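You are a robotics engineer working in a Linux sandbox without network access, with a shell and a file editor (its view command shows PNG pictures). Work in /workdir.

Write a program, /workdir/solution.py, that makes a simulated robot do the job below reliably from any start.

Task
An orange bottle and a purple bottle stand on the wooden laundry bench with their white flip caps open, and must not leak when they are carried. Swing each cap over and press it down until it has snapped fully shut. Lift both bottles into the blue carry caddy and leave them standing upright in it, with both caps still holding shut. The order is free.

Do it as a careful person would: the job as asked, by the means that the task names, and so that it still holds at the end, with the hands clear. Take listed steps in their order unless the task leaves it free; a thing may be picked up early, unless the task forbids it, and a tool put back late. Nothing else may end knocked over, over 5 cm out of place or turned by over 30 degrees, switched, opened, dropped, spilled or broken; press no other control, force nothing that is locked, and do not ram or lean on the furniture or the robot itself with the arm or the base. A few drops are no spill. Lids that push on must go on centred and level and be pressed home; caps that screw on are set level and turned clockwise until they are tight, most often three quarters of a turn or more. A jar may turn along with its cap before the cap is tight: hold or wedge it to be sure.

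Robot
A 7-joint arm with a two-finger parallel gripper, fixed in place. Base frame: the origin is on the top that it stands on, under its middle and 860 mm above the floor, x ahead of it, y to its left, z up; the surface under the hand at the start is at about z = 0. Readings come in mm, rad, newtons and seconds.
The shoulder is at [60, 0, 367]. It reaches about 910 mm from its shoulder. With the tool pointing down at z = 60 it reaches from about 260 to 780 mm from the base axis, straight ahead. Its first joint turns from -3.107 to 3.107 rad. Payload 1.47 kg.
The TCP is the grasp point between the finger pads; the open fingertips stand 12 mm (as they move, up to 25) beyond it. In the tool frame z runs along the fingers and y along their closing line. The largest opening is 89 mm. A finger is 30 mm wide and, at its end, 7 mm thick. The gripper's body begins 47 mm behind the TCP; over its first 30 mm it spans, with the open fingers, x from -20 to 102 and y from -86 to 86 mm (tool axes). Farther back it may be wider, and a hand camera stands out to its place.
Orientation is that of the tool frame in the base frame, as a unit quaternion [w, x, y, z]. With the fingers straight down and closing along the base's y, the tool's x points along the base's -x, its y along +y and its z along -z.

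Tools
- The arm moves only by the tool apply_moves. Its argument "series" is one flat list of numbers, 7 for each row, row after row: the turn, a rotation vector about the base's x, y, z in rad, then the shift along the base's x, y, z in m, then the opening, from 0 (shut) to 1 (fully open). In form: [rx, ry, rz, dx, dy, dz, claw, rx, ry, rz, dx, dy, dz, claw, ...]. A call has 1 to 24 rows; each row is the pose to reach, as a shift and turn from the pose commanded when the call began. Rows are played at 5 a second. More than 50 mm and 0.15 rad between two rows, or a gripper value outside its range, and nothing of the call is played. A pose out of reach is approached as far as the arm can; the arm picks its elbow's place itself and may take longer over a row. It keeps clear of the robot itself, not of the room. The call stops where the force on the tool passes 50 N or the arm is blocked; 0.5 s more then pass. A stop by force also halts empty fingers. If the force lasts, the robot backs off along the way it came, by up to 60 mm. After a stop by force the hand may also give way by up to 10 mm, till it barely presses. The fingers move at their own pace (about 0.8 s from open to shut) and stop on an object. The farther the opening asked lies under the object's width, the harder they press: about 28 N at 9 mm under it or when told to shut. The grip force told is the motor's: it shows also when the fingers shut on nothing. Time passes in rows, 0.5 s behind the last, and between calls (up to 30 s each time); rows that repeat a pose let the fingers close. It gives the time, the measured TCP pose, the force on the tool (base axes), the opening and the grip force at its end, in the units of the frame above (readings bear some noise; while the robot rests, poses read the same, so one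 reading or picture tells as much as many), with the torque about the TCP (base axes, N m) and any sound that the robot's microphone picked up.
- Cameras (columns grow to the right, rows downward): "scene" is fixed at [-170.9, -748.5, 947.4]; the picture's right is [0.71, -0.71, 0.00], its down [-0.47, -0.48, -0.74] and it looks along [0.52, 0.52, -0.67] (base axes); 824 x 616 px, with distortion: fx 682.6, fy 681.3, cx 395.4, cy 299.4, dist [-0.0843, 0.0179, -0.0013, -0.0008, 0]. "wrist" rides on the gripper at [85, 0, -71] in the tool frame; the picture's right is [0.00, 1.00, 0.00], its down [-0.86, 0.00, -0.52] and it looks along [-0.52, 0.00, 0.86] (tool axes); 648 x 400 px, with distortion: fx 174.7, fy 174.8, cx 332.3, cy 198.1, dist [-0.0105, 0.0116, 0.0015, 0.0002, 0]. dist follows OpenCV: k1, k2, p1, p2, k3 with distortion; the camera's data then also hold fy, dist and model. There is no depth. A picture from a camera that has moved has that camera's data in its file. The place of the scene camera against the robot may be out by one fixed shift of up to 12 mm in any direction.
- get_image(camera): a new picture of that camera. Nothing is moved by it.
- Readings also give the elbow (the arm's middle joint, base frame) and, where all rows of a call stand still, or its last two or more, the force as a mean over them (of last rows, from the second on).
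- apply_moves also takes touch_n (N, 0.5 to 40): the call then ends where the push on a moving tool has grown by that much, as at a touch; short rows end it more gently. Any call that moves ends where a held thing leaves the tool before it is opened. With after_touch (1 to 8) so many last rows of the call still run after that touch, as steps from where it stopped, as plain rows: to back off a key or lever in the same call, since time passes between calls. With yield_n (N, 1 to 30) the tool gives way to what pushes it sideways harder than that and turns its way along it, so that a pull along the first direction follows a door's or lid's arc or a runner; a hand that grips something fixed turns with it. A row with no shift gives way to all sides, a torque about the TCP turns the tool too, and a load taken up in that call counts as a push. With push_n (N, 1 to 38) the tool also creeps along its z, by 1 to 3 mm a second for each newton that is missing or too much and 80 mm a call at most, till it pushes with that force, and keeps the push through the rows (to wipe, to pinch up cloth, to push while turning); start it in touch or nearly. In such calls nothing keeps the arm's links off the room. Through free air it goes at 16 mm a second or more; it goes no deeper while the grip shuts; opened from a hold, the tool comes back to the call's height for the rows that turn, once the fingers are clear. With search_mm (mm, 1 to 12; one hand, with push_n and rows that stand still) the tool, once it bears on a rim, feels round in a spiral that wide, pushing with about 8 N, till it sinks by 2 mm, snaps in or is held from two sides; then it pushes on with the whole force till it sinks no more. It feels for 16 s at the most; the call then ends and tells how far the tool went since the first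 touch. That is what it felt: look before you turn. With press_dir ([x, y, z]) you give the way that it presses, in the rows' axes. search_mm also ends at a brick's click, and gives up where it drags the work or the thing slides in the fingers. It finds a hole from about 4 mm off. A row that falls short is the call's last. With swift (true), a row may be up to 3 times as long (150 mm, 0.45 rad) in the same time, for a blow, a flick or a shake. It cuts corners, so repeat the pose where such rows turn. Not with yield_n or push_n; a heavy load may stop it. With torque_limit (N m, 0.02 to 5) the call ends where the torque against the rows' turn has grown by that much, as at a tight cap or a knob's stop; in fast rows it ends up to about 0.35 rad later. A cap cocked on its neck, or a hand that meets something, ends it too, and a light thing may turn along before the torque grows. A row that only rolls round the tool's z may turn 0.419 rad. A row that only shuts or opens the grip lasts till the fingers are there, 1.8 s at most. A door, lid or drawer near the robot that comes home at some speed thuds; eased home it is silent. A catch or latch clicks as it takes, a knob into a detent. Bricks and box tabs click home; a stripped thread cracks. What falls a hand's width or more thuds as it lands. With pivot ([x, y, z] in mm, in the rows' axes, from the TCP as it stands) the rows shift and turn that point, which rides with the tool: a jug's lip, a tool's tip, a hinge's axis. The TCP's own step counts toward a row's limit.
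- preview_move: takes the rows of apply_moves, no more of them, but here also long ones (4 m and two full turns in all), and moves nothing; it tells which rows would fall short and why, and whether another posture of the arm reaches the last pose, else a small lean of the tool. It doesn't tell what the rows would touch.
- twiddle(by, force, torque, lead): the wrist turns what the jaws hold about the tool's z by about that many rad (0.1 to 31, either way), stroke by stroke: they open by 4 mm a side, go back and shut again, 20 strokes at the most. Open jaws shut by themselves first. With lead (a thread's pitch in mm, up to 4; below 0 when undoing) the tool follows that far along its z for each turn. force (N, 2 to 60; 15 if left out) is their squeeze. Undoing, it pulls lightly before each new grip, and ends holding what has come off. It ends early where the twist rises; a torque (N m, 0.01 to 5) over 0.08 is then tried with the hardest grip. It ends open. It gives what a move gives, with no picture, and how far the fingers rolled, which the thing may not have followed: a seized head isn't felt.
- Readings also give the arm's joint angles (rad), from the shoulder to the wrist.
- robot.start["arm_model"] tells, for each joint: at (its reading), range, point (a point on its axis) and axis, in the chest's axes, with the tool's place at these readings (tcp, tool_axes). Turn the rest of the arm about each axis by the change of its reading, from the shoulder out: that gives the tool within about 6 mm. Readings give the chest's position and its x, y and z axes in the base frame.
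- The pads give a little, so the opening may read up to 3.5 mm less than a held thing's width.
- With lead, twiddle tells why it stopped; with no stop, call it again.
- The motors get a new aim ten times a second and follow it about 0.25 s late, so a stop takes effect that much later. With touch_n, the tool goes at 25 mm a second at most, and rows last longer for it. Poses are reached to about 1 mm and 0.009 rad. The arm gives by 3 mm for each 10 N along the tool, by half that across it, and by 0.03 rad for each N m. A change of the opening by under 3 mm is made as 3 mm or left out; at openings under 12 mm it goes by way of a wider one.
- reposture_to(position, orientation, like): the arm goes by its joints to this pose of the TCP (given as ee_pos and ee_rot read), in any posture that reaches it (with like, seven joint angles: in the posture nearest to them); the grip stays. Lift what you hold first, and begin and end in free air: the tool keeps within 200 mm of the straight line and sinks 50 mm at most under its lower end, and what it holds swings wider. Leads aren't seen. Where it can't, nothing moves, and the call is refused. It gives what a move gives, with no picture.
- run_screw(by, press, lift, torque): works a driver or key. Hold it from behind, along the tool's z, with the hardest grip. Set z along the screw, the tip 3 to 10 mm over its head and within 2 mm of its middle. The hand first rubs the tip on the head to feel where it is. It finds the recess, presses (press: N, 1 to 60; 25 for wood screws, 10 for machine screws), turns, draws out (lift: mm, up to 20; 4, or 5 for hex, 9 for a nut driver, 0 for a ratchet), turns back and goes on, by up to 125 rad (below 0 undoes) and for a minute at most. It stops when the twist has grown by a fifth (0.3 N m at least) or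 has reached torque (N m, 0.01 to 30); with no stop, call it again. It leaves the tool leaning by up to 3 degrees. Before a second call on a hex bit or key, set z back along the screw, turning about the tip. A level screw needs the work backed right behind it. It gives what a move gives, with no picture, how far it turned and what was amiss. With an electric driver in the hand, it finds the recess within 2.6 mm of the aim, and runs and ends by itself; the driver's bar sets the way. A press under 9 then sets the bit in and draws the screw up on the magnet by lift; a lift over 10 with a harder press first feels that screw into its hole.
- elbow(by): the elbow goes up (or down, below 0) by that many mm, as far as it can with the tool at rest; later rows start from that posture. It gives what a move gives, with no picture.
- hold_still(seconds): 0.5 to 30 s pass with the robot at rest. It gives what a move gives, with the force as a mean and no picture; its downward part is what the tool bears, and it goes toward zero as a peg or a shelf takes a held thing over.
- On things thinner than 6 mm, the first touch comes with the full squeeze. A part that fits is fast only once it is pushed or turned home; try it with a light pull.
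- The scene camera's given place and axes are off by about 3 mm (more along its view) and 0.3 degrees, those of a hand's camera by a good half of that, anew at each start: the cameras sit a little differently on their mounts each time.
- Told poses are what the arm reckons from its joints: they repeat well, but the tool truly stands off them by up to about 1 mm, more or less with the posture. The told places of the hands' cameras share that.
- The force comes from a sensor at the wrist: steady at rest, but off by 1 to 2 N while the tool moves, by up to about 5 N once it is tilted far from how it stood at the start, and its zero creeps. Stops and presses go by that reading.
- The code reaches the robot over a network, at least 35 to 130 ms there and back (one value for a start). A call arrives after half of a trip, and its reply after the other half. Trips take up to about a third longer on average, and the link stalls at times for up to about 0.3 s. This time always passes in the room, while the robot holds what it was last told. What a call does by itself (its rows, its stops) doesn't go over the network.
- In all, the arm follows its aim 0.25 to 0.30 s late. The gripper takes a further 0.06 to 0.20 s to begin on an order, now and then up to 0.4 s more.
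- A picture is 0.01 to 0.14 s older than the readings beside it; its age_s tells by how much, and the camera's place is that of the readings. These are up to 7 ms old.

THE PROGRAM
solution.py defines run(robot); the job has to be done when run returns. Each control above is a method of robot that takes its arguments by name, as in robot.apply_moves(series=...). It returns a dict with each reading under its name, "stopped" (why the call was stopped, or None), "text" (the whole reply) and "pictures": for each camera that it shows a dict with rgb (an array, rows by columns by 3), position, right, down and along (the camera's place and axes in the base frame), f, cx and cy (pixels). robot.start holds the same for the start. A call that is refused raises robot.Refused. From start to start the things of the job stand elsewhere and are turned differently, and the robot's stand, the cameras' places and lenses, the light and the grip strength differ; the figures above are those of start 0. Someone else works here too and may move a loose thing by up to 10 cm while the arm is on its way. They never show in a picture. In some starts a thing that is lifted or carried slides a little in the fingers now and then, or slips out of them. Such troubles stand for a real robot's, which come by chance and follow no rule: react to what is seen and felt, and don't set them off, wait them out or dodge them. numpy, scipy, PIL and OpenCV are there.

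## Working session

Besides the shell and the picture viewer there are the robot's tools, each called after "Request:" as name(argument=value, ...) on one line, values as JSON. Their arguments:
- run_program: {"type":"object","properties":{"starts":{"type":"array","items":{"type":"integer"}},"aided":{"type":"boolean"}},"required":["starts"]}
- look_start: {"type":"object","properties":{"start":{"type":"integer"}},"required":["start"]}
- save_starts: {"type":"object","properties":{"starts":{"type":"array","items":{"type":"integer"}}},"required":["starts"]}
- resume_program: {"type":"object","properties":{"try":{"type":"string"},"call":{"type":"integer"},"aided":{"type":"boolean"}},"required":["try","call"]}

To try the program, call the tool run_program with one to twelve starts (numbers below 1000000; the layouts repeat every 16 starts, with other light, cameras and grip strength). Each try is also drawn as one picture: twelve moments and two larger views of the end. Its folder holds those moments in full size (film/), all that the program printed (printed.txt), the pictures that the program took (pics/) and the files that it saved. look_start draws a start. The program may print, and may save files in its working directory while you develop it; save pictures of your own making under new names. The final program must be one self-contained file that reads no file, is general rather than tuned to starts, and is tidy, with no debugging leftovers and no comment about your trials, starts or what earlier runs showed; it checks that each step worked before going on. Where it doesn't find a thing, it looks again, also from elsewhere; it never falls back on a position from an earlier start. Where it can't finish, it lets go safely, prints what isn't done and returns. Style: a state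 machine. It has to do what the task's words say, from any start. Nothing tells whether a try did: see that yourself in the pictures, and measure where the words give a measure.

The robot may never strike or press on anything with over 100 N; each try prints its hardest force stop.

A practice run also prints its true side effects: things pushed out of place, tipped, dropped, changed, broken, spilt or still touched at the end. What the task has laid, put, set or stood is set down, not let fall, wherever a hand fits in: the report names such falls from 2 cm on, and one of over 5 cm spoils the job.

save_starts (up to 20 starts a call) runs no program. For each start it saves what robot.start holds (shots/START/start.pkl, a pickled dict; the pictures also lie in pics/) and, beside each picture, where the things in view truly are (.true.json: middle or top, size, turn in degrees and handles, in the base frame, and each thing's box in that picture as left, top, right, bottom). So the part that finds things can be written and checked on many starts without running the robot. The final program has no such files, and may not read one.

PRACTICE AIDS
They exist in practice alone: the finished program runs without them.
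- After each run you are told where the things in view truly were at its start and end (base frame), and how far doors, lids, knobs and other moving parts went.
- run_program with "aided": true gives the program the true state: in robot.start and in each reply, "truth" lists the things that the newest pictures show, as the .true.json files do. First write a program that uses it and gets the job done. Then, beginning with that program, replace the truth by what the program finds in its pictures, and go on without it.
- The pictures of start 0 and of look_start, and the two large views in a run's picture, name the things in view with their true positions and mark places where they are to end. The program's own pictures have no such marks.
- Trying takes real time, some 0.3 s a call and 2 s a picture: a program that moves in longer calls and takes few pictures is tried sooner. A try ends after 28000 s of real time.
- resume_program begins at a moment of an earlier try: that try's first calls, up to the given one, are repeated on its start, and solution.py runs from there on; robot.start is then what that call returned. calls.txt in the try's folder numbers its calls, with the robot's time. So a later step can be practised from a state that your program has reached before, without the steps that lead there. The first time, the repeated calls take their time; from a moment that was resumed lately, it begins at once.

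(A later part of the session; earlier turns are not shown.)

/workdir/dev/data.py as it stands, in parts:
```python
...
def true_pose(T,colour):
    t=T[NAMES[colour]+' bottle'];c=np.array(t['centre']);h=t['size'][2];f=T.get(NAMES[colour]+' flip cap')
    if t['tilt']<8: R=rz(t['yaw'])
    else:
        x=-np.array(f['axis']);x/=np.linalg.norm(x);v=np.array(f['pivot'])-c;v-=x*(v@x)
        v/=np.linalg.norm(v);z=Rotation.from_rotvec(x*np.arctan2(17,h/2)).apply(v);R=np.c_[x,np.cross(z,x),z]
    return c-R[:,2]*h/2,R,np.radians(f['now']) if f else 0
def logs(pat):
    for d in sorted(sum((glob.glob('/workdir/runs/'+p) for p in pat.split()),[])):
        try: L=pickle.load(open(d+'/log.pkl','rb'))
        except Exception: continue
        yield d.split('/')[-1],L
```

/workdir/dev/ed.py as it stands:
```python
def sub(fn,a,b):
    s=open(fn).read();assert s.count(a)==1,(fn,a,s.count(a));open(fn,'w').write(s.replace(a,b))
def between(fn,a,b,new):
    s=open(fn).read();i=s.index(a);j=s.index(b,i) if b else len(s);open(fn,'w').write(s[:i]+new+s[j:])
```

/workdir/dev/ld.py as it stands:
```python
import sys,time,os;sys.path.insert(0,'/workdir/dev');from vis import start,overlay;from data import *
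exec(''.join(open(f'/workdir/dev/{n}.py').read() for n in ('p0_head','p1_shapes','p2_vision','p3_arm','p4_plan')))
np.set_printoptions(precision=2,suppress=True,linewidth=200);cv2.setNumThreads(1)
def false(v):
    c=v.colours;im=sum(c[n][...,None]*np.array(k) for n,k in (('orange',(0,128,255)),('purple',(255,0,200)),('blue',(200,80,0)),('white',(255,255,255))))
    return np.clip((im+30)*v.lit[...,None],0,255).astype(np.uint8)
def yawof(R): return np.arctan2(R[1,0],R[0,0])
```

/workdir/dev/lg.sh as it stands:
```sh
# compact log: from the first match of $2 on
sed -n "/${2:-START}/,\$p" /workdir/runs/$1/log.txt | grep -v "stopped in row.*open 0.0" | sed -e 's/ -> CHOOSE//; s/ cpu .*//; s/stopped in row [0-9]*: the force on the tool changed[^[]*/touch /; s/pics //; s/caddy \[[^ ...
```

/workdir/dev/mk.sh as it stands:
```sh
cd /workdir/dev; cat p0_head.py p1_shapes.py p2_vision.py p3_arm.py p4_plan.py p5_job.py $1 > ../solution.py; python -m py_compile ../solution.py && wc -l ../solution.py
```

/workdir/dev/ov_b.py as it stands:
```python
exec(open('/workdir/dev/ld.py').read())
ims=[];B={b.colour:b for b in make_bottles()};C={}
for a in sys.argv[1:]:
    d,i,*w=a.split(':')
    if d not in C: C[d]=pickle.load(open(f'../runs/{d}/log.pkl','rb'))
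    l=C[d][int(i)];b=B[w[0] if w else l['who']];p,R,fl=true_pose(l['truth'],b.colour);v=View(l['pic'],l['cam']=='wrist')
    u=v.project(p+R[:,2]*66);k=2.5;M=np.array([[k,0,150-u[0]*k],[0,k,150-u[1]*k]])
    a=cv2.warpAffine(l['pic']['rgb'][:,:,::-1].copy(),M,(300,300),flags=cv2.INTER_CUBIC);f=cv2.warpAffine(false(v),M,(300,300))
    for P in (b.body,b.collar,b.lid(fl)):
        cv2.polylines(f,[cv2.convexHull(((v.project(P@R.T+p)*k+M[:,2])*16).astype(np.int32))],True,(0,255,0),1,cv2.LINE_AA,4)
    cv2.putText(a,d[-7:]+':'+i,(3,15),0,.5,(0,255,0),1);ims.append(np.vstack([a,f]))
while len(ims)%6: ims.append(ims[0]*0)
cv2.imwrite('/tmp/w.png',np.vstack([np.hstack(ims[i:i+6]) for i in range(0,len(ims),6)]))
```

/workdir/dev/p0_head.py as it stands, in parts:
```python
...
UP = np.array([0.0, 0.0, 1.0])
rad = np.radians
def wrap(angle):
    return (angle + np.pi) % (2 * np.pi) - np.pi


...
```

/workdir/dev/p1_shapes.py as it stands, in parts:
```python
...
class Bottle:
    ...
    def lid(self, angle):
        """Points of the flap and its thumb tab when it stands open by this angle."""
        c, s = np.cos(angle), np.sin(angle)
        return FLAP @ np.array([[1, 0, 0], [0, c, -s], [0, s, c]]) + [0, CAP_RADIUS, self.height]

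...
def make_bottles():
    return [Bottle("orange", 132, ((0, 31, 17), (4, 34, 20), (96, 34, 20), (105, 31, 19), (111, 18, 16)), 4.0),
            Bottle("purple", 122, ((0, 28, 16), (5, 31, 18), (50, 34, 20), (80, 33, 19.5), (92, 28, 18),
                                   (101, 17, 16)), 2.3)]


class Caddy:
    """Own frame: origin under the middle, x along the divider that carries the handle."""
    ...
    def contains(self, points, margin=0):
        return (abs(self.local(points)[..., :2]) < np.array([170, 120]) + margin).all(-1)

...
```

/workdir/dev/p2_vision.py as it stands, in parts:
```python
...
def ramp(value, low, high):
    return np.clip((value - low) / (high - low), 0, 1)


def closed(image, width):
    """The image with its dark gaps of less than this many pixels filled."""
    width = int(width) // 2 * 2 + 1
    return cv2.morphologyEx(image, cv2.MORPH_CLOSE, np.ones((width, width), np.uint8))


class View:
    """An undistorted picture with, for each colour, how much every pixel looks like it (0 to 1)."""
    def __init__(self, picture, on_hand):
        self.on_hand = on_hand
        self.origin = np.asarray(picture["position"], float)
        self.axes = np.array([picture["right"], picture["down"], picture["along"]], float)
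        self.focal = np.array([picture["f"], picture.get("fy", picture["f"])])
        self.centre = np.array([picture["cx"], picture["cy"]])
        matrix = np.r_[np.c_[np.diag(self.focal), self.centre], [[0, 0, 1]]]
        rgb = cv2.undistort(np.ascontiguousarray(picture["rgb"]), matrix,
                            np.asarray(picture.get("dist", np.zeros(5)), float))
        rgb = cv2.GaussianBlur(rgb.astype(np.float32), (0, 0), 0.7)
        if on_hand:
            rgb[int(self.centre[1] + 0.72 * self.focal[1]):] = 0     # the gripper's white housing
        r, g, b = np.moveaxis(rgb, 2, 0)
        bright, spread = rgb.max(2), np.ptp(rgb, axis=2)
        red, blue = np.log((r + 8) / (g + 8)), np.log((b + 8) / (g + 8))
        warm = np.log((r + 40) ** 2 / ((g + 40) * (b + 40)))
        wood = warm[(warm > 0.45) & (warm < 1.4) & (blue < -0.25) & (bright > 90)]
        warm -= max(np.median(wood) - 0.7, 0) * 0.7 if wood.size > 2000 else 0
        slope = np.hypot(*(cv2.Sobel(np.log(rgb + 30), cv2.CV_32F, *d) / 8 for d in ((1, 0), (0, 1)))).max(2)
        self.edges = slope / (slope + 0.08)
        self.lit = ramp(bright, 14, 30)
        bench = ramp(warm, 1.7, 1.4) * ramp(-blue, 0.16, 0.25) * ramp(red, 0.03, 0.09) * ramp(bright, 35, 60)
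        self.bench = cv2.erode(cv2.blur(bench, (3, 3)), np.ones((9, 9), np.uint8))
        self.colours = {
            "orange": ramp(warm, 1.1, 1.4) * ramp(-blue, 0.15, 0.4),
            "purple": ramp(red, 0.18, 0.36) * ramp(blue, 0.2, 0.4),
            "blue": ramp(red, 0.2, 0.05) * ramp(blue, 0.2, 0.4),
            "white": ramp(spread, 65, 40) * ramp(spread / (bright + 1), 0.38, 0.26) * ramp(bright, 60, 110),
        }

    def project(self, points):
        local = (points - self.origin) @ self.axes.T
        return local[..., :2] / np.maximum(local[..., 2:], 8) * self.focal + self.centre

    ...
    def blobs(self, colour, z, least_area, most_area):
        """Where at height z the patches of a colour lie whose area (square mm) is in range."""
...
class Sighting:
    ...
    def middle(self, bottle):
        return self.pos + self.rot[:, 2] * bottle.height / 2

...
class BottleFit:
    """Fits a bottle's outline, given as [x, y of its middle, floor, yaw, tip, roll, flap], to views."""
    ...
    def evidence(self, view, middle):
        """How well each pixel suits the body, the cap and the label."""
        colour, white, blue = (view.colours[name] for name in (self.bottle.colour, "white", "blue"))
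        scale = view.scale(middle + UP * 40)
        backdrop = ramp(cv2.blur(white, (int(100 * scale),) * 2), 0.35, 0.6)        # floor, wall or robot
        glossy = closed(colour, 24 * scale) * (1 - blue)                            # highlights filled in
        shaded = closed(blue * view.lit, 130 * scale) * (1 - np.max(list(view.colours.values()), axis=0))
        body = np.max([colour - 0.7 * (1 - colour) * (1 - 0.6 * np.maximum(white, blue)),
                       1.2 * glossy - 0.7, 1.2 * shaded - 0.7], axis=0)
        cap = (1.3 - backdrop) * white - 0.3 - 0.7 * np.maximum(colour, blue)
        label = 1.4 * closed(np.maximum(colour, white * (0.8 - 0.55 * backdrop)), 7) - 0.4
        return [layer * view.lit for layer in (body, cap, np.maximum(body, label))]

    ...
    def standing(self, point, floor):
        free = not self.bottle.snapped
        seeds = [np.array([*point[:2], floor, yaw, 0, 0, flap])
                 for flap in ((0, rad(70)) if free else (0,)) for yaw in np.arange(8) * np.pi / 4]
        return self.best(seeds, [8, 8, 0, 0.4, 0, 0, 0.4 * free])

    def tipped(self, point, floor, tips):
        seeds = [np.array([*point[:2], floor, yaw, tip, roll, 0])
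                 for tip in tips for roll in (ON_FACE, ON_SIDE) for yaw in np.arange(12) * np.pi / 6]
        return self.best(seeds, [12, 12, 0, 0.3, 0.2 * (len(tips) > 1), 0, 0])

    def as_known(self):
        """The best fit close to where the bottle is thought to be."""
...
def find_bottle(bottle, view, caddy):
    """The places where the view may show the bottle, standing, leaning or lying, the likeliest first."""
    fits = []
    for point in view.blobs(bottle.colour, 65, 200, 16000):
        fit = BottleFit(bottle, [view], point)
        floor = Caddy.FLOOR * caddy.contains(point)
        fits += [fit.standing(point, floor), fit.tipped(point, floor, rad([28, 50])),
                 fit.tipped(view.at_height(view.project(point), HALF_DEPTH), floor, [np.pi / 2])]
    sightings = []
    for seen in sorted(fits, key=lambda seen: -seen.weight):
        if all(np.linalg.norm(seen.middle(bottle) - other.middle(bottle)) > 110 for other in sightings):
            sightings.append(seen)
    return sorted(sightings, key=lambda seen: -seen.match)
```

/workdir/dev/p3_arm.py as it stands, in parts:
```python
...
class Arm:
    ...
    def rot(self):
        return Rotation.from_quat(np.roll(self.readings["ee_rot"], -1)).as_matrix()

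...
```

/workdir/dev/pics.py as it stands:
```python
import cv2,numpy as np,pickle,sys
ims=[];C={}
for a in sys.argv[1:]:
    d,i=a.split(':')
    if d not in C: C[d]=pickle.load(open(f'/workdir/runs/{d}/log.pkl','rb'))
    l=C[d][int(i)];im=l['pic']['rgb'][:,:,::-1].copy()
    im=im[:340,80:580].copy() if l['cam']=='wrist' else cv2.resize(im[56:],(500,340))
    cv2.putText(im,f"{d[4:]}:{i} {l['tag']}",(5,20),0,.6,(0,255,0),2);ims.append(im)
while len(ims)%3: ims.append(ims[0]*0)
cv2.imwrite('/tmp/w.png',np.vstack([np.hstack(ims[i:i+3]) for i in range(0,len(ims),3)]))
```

```bash
cd /workdir/dev; export OPENBLAS_NUM_THREADS=1; grep -B3 -A3 "passed its limit" ../runs/029_start71/log.txt | cut -c1-170; python pics.py 029_start71:83 029_start71:84 029_start71:85 029_start71:87 029_start71:88 029_start71:94; cp /tmp/w.png /tmp/w2.png; python ov_b.py 029_start71:83 029_start71:84 029_start71:85 029_start71:87 029_start71:88 029_start71:94
```

```text
270.5 PRESS_CAP pics [] lean -0  purple [475.7 -65.6  61. ] yaw -134 flap 0 up snapped err [-3.3 -1.6] -7 -> CHOOSE cpu 0.0 J [ 1.5 -0.7 -1.6  2.3 -0.9  1.  -0.4] E [ 100
273.2 INSPECT pics [37] lean 0  purple [475.7 -64.2  61. ] yaw -124 flap 0 up snapped err [-3.3 -0.2] 3 -> CHOOSE cpu 0.5 J [ 1.4 -0.5 -1.5  2.3 -0.6  1.   0.5] E [  87. 
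286.2 GRIP pics [38, 39] lean -20  purple [476.1 -67.2  61. ] yaw -132 flap 0 up snapped err [-2.9 -3.2] -5 -> CARRY cpu 0.5 J [ 2.1 -0.8 -2.1  2.1 -1.1  1.2 -0.1] E [ 21
290.4      stopped in row 3: the force on the tool passed its limit at 50 N (the  [] z 120.9 F [-0.7, 0.2, -0.2] open 33.2
294.6 === LAID True [576.4  73.1  92. ] [-9.1 34.8]
301.2 MEASURE_CADDY pics [40] lean 30  caddy [888.3 -37.8] -177.2 err [-2.7  2.2] -0.2 purple [556.   76.7  61. ] yaw 0 flap 0 up snapped err [-27.    3.7] 0 -> CHOOSE cp
305.9 UNWIND pics [] lean 0  purple [556.   76.7  61. ] yaw 0 flap 0 up snapped err [-27.    3.7] 0 -> CHOOSE cpu 0.1 J [-0.  -0.3 -0.   2.3 -0.   1.1  0. ] E [ 20.   1. 
```

View /tmp/w2.png

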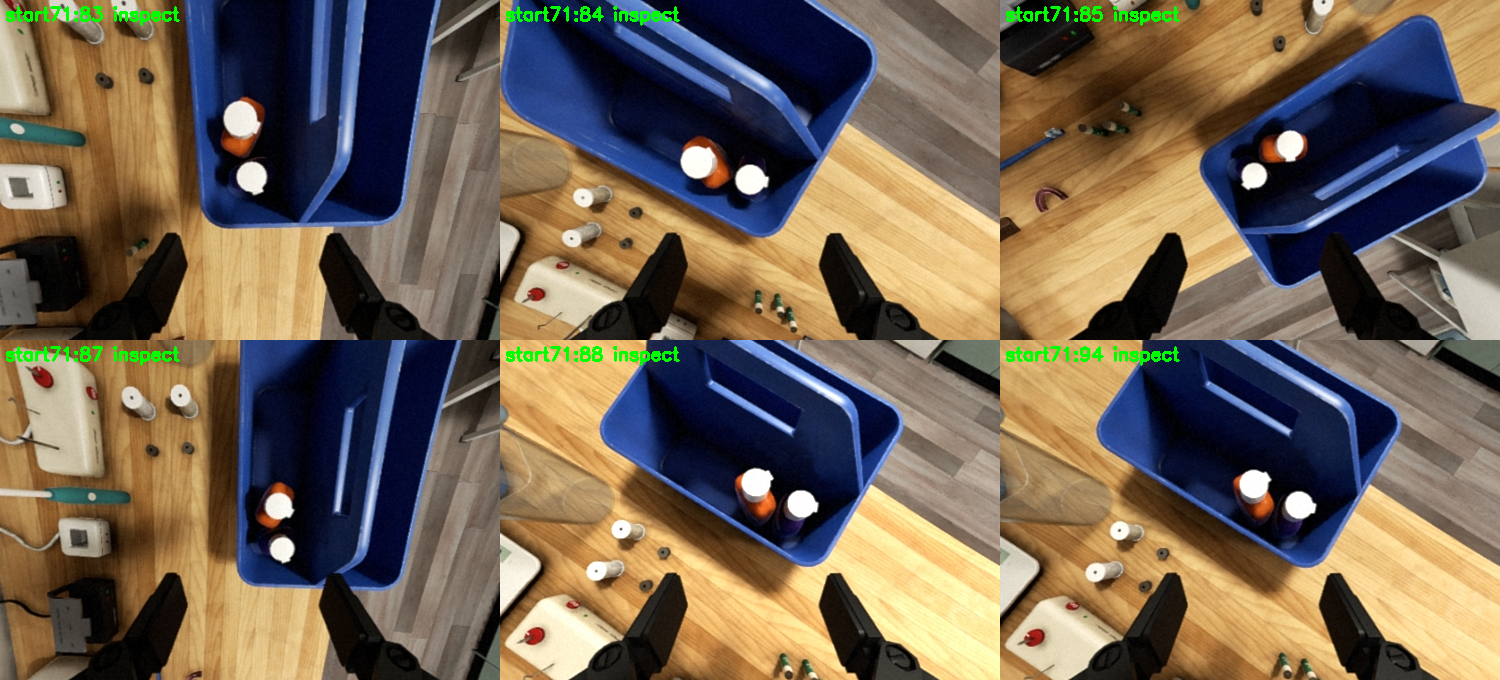

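View /tmp/w.png

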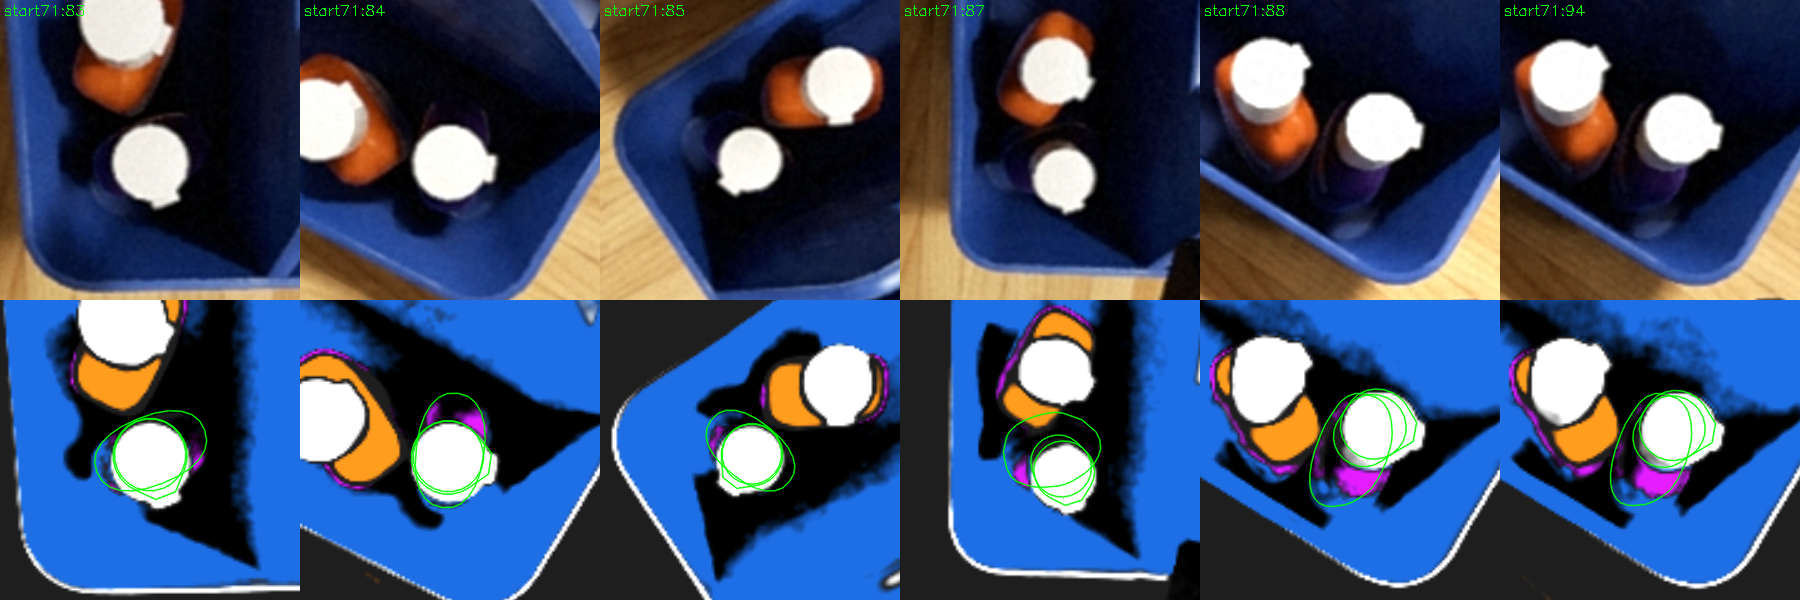

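```bash
cd /workdir/dev; export OPENBLAS_NUM_THREADS=1; python - <<'E'
from ed import *
sub('p2_vision.py','''    fits = []
    for point in view.blobs(bottle.colour, 65, 200, 16000):
''','''    points, fits = view.blobs(bottle.colour, 65, 200, 16000), []
    if bottle.pos is not None and all(np.linalg.norm(point - bottle.middle) > 25 for point in points):
        points.append(bottle.middle)        # in deep shade only its cap may show
    for point in points:
''')
E
cat > ev_i.py <<'E'
exec(open('/workdir/dev/ld.py').read())
# replay inspect views with the estimate that the program had
B={b.colour:b for b in make_bottles()};cad=Caddy();n=0
for d,L in logs(sys.argv[1]):
    for i,l in enumerate(L[:100]):
        if l['tag']!='inspect' or not l['who']: continue
        b=B[l['who']];b.pos,b.rot,b.flap,b.snapped=l['est'][b.colour];cad.pos,cad.rot=l['caddy']
        try: p,R,fl=true_pose(l['truth'],b.colour)
        except Exception: continue
        m=p+R[:,2]*b.height/2
        if not cad.contains(m) and np.linalg.norm(m-b.middle)<15: continue
        n+=1;v=View(l['pic'],True)
        S=[s for s in find_bottle(b,v,cad) if s.match>.3]
        if not S: print(d,i,b.colour,'none','off %.0f'%np.linalg.norm(m-b.middle),'C'*bool(cad.contains(m)));continue
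        s=max(S,key=lambda s:s.match-np.linalg.norm(s.middle(b)-b.middle)/500)
        e=np.linalg.norm((s.middle(b)-m)[:2]);ax=np.degrees(np.arccos(np.clip(s.rot[:,2]@R[:,2],-1,1)))
        if e>9 or ax>15 or s.match<.45: print(d,i,b.colour,'err %.0f axis %.0f match %.2f'%(e,ax,s.match),'off %.0f'%np.linalg.norm(m-b.middle),'C'*bool(cad.contains(m)))
print(n)
E
python ev_i.py '029* 025*' > /tmp/a.txt & python ev_i.py '016* 019* 023* 024*' > /tmp/b.txt; wait; cat /tmp/a.txt /tmp/b.txt
```

```text
025_start62 12 orange none off 355 
029_start52 13 purple none off 907 
029_start52 14 purple err 109 axis 108 match 0.34 off 907 
029_start52 15 purple none off 907 
029_start71 87 purple err 58 axis 0 match 0.71 off 61 C
029_start71 93 purple err 56 axis 0 match 0.73 off 58 C
029_start71 99 purple err 56 axis 0 match 0.75 off 64 C
120
016_start10 15 orange err 11 axis 8 match 0.76 off 40 C
016_start16 15 orange err 17 axis 14 match 0.53 off 114 C
023_start53 3 purple err 164 axis 37 match 0.49 off 70 
023_start55 3 purple err 9 axis 15 match 0.59 off 16 
024_start54 12 orange err 26 axis 21 match 0.37 off 56 
024_start55 3 purple err 9 axis 15 match 0.60 off 16 
159
```

```bash
cd /workdir/dev; export OPENBLAS_NUM_THREADS=1; sh lg.sh 023_start53 | head -12; python pics.py 023_start53:3 023_start53:4 023_start55:3
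```

```text
5.3 START lean -0 
7.6 MEASURE_CADDY [0] lean 30 cerr [1.6 3.1] 0.3
7.6 SEARCH [1] lean 30 orange [265.5 106.2 66. ] yaw 117 flap 71 up err [-7.5 7.2] 1
7.6 SEARCH [2] lean 30 purple [766.6 306.5 61.6] yaw -66 flap 0 TIP48 err [19.6 67.5] -8
11.4 INSPECT [3] lean 20 purple [747.7 239.7 61. ] yaw -61 flap 71 up err [0.7 0.7] -3
13.8 INSPECT [4] lean 20 purple [747.1 239.1 61. ] yaw -59 flap 77 up err [0.1 0.1] -1
26.7 ['heard: click'] z 163.7 F [-0.3, 0.1, 0.3] open 0.0
26.7 FOLD_CAP [5] lean 30 purple [748.2 238.4 61. ] yaw -56 flap 74 up err [ 1.2 -0.6] 2 -> PRESS_CAP
33.9 INSPECT [6] lean 20 purple [748.9 238.7 61. ] yaw -56 flap 0 up S err [ 1.9 -0.3] 2
38.4 INSPECT [7] lean -0 orange [273.5 100.2 66. ] yaw 114 flap 70 up err [0.5 1.2] -2
51.8 ['heard: click'] z 170.5 F [0.1, 0.1, -0.2] open 0.0
51.8 FOLD_CAP [8] lean -0 orange [272. 99.1 66. ] yaw 110 flap 68 up err [-1. 0.1] -6 -> PRESS_CAP
```

View /tmp/w.png

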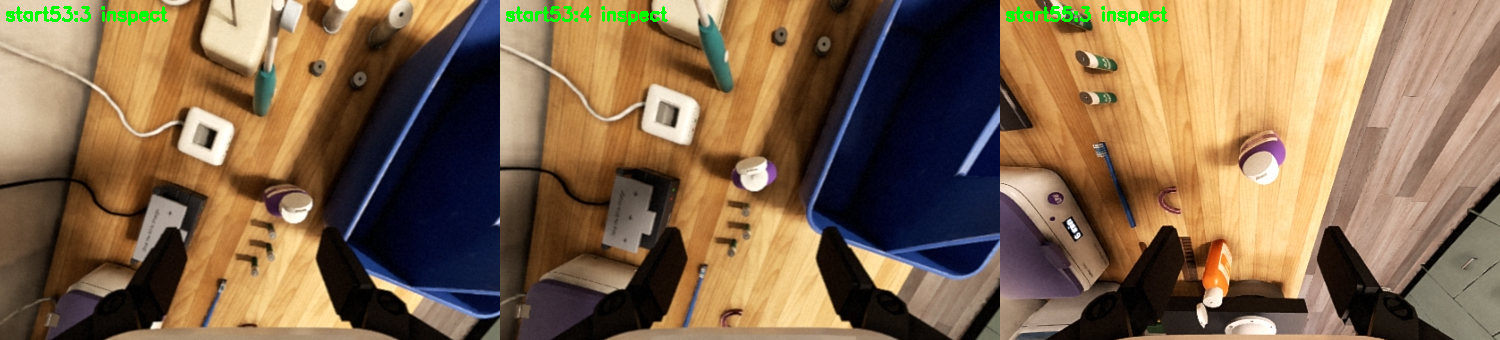

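```bash
cd /workdir/dev; export OPENBLAS_NUM_THREADS=1; python - <<'E'
from ed import *
sub('p2_vision.py','''    points, fits = view.blobs(bottle.colour, 65, 200, 16000), []
    if bottle.pos is not None and all(np.linalg.norm(point - bottle.middle) > 25 for point in points):
        points.append(bottle.middle)        # in deep shade only its cap may show
    for point in points:
''','''    fits = []
    if bottle.pos is not None and bottle.upright and caddy.contains(bottle.middle):     # in shade only its cap shows
        fits.append(BottleFit(bottle, [view]).standing(bottle.middle, Caddy.FLOOR))
    for point in view.blobs(bottle.colour, 65, 200, 16000):
''')
sub('p2_vision.py','''        glossy = closed(colour, 24 * scale) * (1 - blue)                            # highlights filled in
''','''        foreign = np.maximum(blue, view.colours["orange"] - colour)
        glossy = closed(colour, 24 * scale) * (1 - foreign)                         # highlights filled in
''')
sub('p2_vision.py','''        label = 1.4 * closed(np.maximum(colour, white * (0.8 - 0.55 * backdrop)), 7) - 0.4
''','''        label = 1.4 * closed(np.maximum(colour, white * (0.8 - 0.55 * backdrop)), 7) - 0.4
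''')
E
sed -i 's/if not cad.contains(m) and np.linalg.norm(m-b.middle)<15: continue/if not cad.contains(m) and np.linalg.norm(m-b.middle)<6 and b.snapped: continue/' ev_i.py
python ev_i.py '029* 025* 023*' > /tmp/a.txt & python ev_i.py '016* 019* 024* 018*' > /tmp/b.txt; wait; cat /tmp/a.txt /tmp/b.txt
```

```text
023_start53 3 purple err 1 axis 0 match 0.42 off 70 
023_start55 3 purple err 9 axis 15 match 0.58 off 16 
025_start62 12 orange none off 355 
029_start52 13 purple none off 907 
029_start52 14 purple none off 907 
029_start52 15 purple none off 907 
029_start71 87 purple none off 61 C
029_start71 93 purple none off 58 C
029_start71 99 purple none off 64 C
217
016_start10 15 orange err 11 axis 8 match 0.76 off 40 C
016_start16 15 orange err 17 axis 14 match 0.53 off 114 C
024_start51 3 purple err 11 axis 15 match 0.43 off 7 
024_start54 12 orange err 26 axis 21 match 0.37 off 56 
024_start55 3 purple err 9 axis 15 match 0.58 off 16 
183
```

```bash
cd /workdir/dev; export OPENBLAS_NUM_THREADS=1; cat > /tmp/h.py <<'E'
exec(open('/workdir/dev/ld.py').read())
B={b.colour:b for b in make_bottles()};cad=Caddy()
for a in sys.argv[1:]:
    d,i=a.split(':');l=pickle.load(open(f'../runs/{d}/log.pkl','rb'))[int(i)]
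    b=B[l['who']];b.pos,b.rot,b.flap,b.snapped=l['est'][b.colour];cad.pos,cad.rot=l['caddy'];v=View(l['pic'],True)
    p,R,fl=true_pose(l['truth'],b.colour);b.pos,b.rot,b.flap=p,R,fl
    print(a,'true yaw %.0f'%np.degrees(yawof(R)));s=BottleFit(b,[v]).as_known();print('  known %.0f %.2f'%(s.total,s.match),s.pos-p,np.degrees([yawof(s.rot),s.flap]))
    for point in v.blobs(b.colour,65,200,16000):
        if np.linalg.norm(point-b.middle)>100: continue
        fit=BottleFit(b,[v],point)
        for s in (fit.standing(point,0),fit.tipped(point,0,rad([28,50]))): print('  %.0f %.2f'%(s.total,s.match),s.pos-p,np.degrees([yawof(s.rot),s.flap,np.arccos(min(1,s.rot[2,2]))]),'seed',point-b.middle)
E
python /tmp/h.py 023_start53:3 023_start55:3 024_start51:3 024_start54:12; python ov_b.py 023_start53:3 023_start55:3 024_start51:3 024_start54:12
```

```text
023_start53:3 true yaw -58
  known 649 0.45 [0.   0.75 0.  ] [-62.3  74.3]
  633 0.42 [ 0.72  0.73 -0.  ] [-60.76  71.43   0.  ] seed [-10.78  17.23   4.  ]
  553 0.45 [-30.84  -4.01   4.56] [100.74   0.    16.54] seed [-10.78  17.23   4.  ]
023_start55:3 true yaw -60
  known 857 0.47 [1.5 1.5 0. ] [-64.3   75.73]
  792 0.40 [3.83 1.68 0.  ] [-67.92  47.08   0.  ] seed [ 11.83 -14.82   4.  ]
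  833 0.58 [-14.82 -19.56   4.17] [140.33   0.    15.11] seed [ 11.83 -14.82   4.  ]
024_start51:3 true yaw -56
  known 615 0.34 [0. 0. 0.] [-51.7   87.19]
  567 0.31 [1.04 0.12 0.  ] [-50.73  81.46   0.  ] seed [  9.04 -11.88   4.  ]
  607 0.43 [-16.09 -21.13   4.17] [140.41   0.    15.11] seed [  9.04 -11.88   4.  ]
024_start54:12 true yaw 57
  known 1001 0.75 [1.5  1.12 0.  ] [57. -0.]
  -61 -0.05 [31.31 39.05  0.  ] [-127.84    0.      0.  ] seed [17.81 27.55 -1.  ]
  679 0.37 [-4.33 49.38  6.05] [ 6.45  0.   20.84] seed [17.81 27.55 -1.  ]
```

View /tmp/w.png

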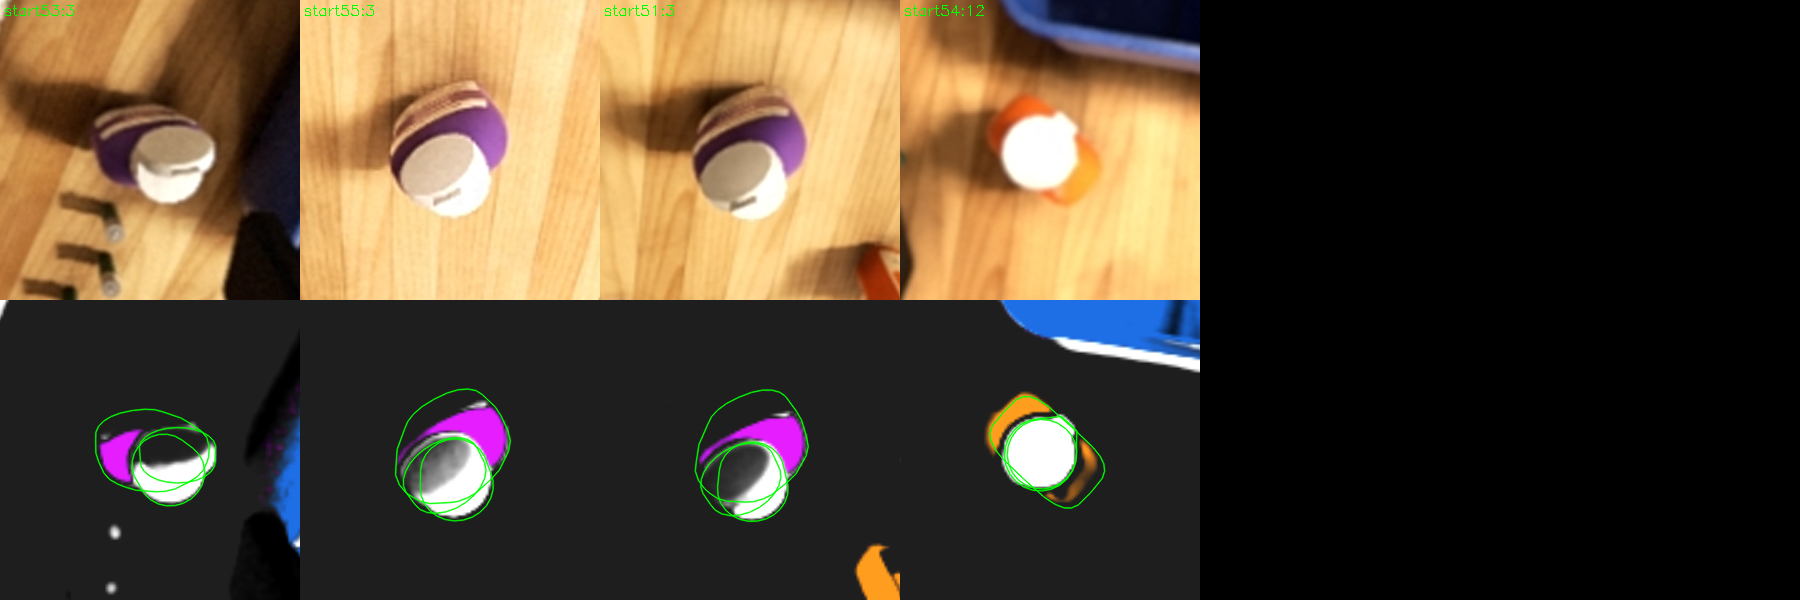

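```bash
cd /workdir/dev; export OPENBLAS_NUM_THREADS=1; sh lg.sh 024_start51 | sed -n 4,9p; cat > /tmp/c.py <<'E'
exec(open('/workdir/dev/ld.py').read())
B={b.colour:b for b in make_bottles()};S=[]
for d,L in logs('008* 016* 017* 019* 023* 024* 025* 029*'):
    for i,l in enumerate(L[:12]):
        if l['tag'] not in('inspect','fold_cap') or not l['who']: continue
        b=B[l['who']]
        try: p,R,fl=true_pose(l['truth'],b.colour)
        except Exception: continue
        if fl<.8 or R[2,2]<.99: continue
        S.append((d,i,l['who'],l['pic'],p,R,fl,l['tag'],l.get('est',{}).get(b.colour)))
pickle.dump(S,open('/tmp/open.pkl','wb'));print(len(S))
F=[];W=[];LB=[]
for d,i,who,pic,p,R,fl,*_ in S:
    b=B[who];v=View(pic,True);im=cv2.GaussianBlur(pic['rgb'].astype(np.float32),(0,0),.7)
    def mask(P):
        m=np.zeros(im.shape[:2],np.uint8);cv2.fillConvexPoly(m,cv2.convexHull(v.project(P@R.T+p).round().astype(np.int32)),1);return m
    f=cv2.erode(mask(b.lid(fl)),np.ones((5,5),np.uint8))>0
    allm=mask(b.body)|mask(b.lid(fl))|mask(b.collar)
    ring=(cv2.dilate(allm,np.ones((31,31),np.uint8))>cv2.dilate(allm,np.ones((9,9),np.uint8)))&(v.bench>.5)
    sat=np.ptp(im,axis=2)/(im.max(2)+1);br=im.max(2)
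    if f.sum()<20 or ring.sum()<20: continue
    F.append((np.percentile(sat[f],75),np.percentile(br[f],25),v.colours['white'][f].mean(),np.percentile(sat[ring],5),np.median(br[ring][sat[ring]<=np.percentile(sat[ring],10)]),np.median(sat[v.bench>.5])))
F=np.array(F);o=np.argsort(F[:,2]);print('flap sat, flap bright, white, ring sat5, its bright, bench median sat');print(F[o[:22]]);o=np.argsort(F[:,3]);print(F[o[:10]])
E
python /tmp/c.py
```

```text
8.1 SEARCH [2] lean 30 purple [539.8 92.8 61. ] yaw -59 flap 70 up err [3.8 5.8] -3
12.0 INSPECT [3] lean 1 purple [530. 78.1 63.1] yaw 140 flap 0 TIP15 err [-6. -8.9] 16
22.2 RIGHT [4] lean 0 purple [530. 79.1 64.6] yaw 140 flap 0 TIP15 err [-6. -7.9] 16
26.3 INSPECT [5] lean -0 purple [536.6 86.9 61. ] yaw -51 flap 43 up err [ 0.6 -0.1] 5
38.7 ['heard: click'] z 160.2 F [0.4, 0.1, -0.1] open 0.0
38.7 FOLD_CAP [6] lean 0 purple [535.1 86.9 61. ] yaw -59 flap 41 up err [-0.9 -0.1] -3 -> PRESS_CAP
233
flap sat, flap bright, white, ring sat5, its bright, bench median sat
[[  0.4  115.71   0.22   0.51 225.42   0.57]
 [  0.45 126.72   0.29   0.45 225.13   0.6 ]
 [  0.45 124.37   0.3    0.46 224.53   0.6 ]
 [  0.45 125.22   0.32   0.46 224.29   0.6 ]
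 [  0.35 168.15   0.32   0.4  254.63   0.6 ]
 [  0.4  147.39   0.33   0.42 253.86   0.65]
 [  0.38 171.69   0.35   0.46 238.09   0.61]
 [  0.38 185.43   0.37   0.42 254.33   0.56]
 [  0.38 178.51   0.38   0.42 254.44   0.6 ]
 [  0.36 154.16   0.4    0.45 244.71   0.59]
 [  0.42 138.99   0.41   0.47 243.01   0.6 ]
 [  0.44 137.     0.42   0.44 240.85   0.61]
 [  0.44 139.22   0.43   0.44 240.75   0.61]
 [  0.34 127.08   0.44   0.44 240.19   0.58]
 [  0.28 232.16   0.47   0.43 254.55   0.57]
 [  0.33 166.1    0.49   0.51 231.7    0.61]
 [  0.43 146.59   0.51   0.44 240.43   0.61]
 [  0.34 147.46   0.53   0.34 254.64   0.56]
 [  0.37 128.8    0.53   0.42 204.68   0.54]
 [  0.36 179.83   0.55   0.56 206.77   0.62]
 [  0.37 177.13   0.55   0.54 218.81   0.61]
 [  0.32 157.37   0.56   0.48 251.58   0.62]]
[[  0.23 132.33   0.95   0.29 235.26   0.5 ]
 [  0.23 111.35   0.91   0.29 211.67   0.51]
 [  0.19 181.55   0.92   0.29 249.78   0.48]
 [  0.08 208.89   0.97   0.3  235.04   0.5 ]
 [  0.17 178.37   0.97   0.3  220.48   0.5 ]
 [  0.03 211.85   1.     0.3  226.29   0.49]
 [  0.03 214.38   1.     0.3  226.19   0.49]
 [  0.17 168.6    0.98   0.3  209.48   0.51]
 [  0.03 203.65   0.99   0.3  224.43   0.44]
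 [  0.09 143.05   1.     0.3  206.91   0.52]]
```

```bash
cd /workdir/dev; export OPENBLAS_NUM_THREADS=1; cat > ev_o.py <<'E'
exec(open('/workdir/dev/ld.py').read())
B={b.colour:b for b in make_bottles()};cad=Caddy();cad.pos=np.array([5000,0,0.]);cad.rot=np.eye(3);E=[]
S=pickle.load(open('/tmp/open.pkl','rb'))
for d,i,who,pic,p,R,fl,tag,est in S:
    if tag!='inspect': continue
    b=B[who];b.pos=None;b.snapped=False;v=View(pic,True);m=p+UP*b.height/2
    s=[s for s in find_bottle(b,v,cad) if np.linalg.norm(s.middle(b)-m)<80]
    if not s: print(d,i,'none');continue
    s=s[0];e=[np.linalg.norm((s.middle(b)-m)[:2]),abs(np.degrees(wrap(yawof(s.rot)-yawof(R)))),abs(np.degrees(s.flap-fl)),s.match,np.degrees(np.arccos(min(1,s.rot[2,2])))];E.append(e)
    if e[0]>5 or e[1]>14 or e[2]>20 or e[3]<.45: print(d,i,who,np.array(e))
E=np.array(E);print(len(E),np.median(E,0),E.mean(0))
E
python ev_o.py > /tmp/a.txt & sleep 3; python - <<'E'
from ed import *
sub('p2_vision.py','''        self.colours = {
''','''        depth = spread / (bright + 1)
        usual_depth, usual_bright = (np.median(np.r_[layer[bench > 0.5], 0]) + 0.01 for layer in (depth, bright))
        beige = ramp(depth / usual_depth, 0.85, 0.7) * ramp(bright / usual_bright, 1.0, 0.85) * ramp(-blue, 0, 0.08)
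        white = ramp(spread, 65, 40) * ramp(depth, 0.38, 0.26)
        self.colours = {
''')
sub('p2_vision.py','''"white": ramp(spread, 65, 40) * ramp(spread / (bright + 1), 0.38, 0.26) * ramp(bright, 60, 110),''','''"white": np.maximum(white, beige) * ramp(bright, 60, 110),      # in shade it takes on the bench's tint''')
E
python ev_o.py > /tmp/b.txt; wait; cat /tmp/a.txt; echo; cat /tmp/b.txt
```

```text
023_start53 3 purple [1.03 2.76 1.43 0.42 0.  ]
023_start55 3 purple [  8.68 159.67  70.     0.58  15.11]
024_start51 3 purple [ 10.69 163.59  70.     0.43  15.11]
024_start55 3 purple [  9.47 156.37  70.     0.58  15.11]
120 [1.85 1.43 1.43 0.73 0.  ] [2.08 6.11 4.73 0.74 0.38]

120 [1.72 1.45 1.53 0.77 0.  ] [1.92 2.1  3.31 0.78 0.  ]
```

```bash
cd /workdir/dev; export OPENBLAS_NUM_THREADS=1; (python ev_i.py '029* 025* 016* 018*' > /tmp/a.txt) & python ev_f.py '019* 023* 024* 008*' search,grip 2>&1 | cut -c1-160 > /tmp/b.txt; wait; cat /tmp/a.txt /tmp/b.txt
```

```text
016_start10 15 orange err 11 axis 8 match 0.76 off 40 C
016_start16 15 orange err 18 axis 15 match 0.53 off 114 C
025_start62 12 orange none off 355 
029_start52 13 purple none off 907 
029_start52 14 purple none off 907 
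029_start52 15 purple none off 907 
029_start71 87 purple none off 61 C
029_start71 93 purple none off 58 C
029_start71 99 purple none off 64 C
241
('scene', 'lie', 'orange') 10 mean [5.47 1.43 0.   0.76 0.4 ] max [6.29 2.01 0.  ] minmatch 0.75
('scene', 'lie', 'purple') 1 mean [17.43  1.39  0.    0.86  0.45] max [17.43  1.39  0.  ] minmatch 0.86
('scene', 'up', 'orange') 80 mean [13.16  4.82  3.14  0.78  0.76] max [23.98 24.81 70.  ] minmatch 0.17
('scene', 'up', 'purple') 76 mean [16.71  6.49  2.88  0.83  0.43] max [150.06 178.86  70.  ] minmatch 0.44
('scene', 'upC', 'orange') 1 mean [33.41 60.41  0.    0.71  0.39] max [33.41 60.41  0.  ] minmatch 0.71
('wrist', 'lie', 'orange') 11 mean [4.22 0.77 0.   0.73 0.83] max [5.29 1.93 0.  ] minmatch 0.62
('wrist', 'up', 'orange') 43 mean [45.78  8.53  0.27  0.83  0.42] max [1876.51  179.38   11.46] minmatch 0.34
('wrist', 'up', 'purple') 39 mean [2.99 3.88 0.   0.75 0.37] max [10.28 25.57  0.  ] minmatch 0.33
008_start1 1 scene up orange [ 7.64  3.19 28.65  0.81  1.14] axis 0
008_start1 12 scene upC orange [33.41 60.41  0.    0.71  0.39] axis 21
008_start15 15 wrist up purple [10.28 25.57  0.    0.33  0.38] axis 0
008_start20 9 scene up orange [20.82 18.05  0.    0.72  0.95] axis 0
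008_start23 17 wrist lie orange [5.09 0.15 0.   0.78 0.41] axis 0
008_start23 30 wrist lie orange [5.09 0.15 0.   0.76 0.4 ] axis 0
008_start23 40 wrist lie orange [5.29 0.86 0.   0.62 1.29] axis 1
008_start6 10 wrist up orange [1876.51   88.14    0.      0.96    0.81] axis 90
019_start26 11 wrist up purple [8.62 5.11 0.   0.33 0.4 ] axis 0
019_start28 2 scene up purple [  9.58 178.86  57.11   0.59   0.41] axis 0
023_start43 1 scene up orange [12.   24.81 70.    0.17  0.47] axis 50
023_start43 2 wrist up orange [  0.83 179.38  11.46   0.34   1.38] axis 0
023_start47 11 wrist up purple [ 6.71 14.54  0.    0.34  0.4 ] axis 0
023_start48 10 scene up purple [22.68 21.03  0.    0.78  0.37] axis 0
023_start53 2 scene up purple [70.47 10.59 70.    0.65  0.42] axis 50
023_start53 11 scene up purple [148.79  40.81   0.     0.63   0.42] axis 90
023_start53 16 scene up purple [150.06  44.89   0.     0.63   0.42] axis 90
024_start58 11 wrist up purple [8.55 2.08 0.   0.39 0.37] axis 0
```

```bash
cd /workdir/dev; sh mk.sh devlog.py
```

```text
1562 ../solution.py
```

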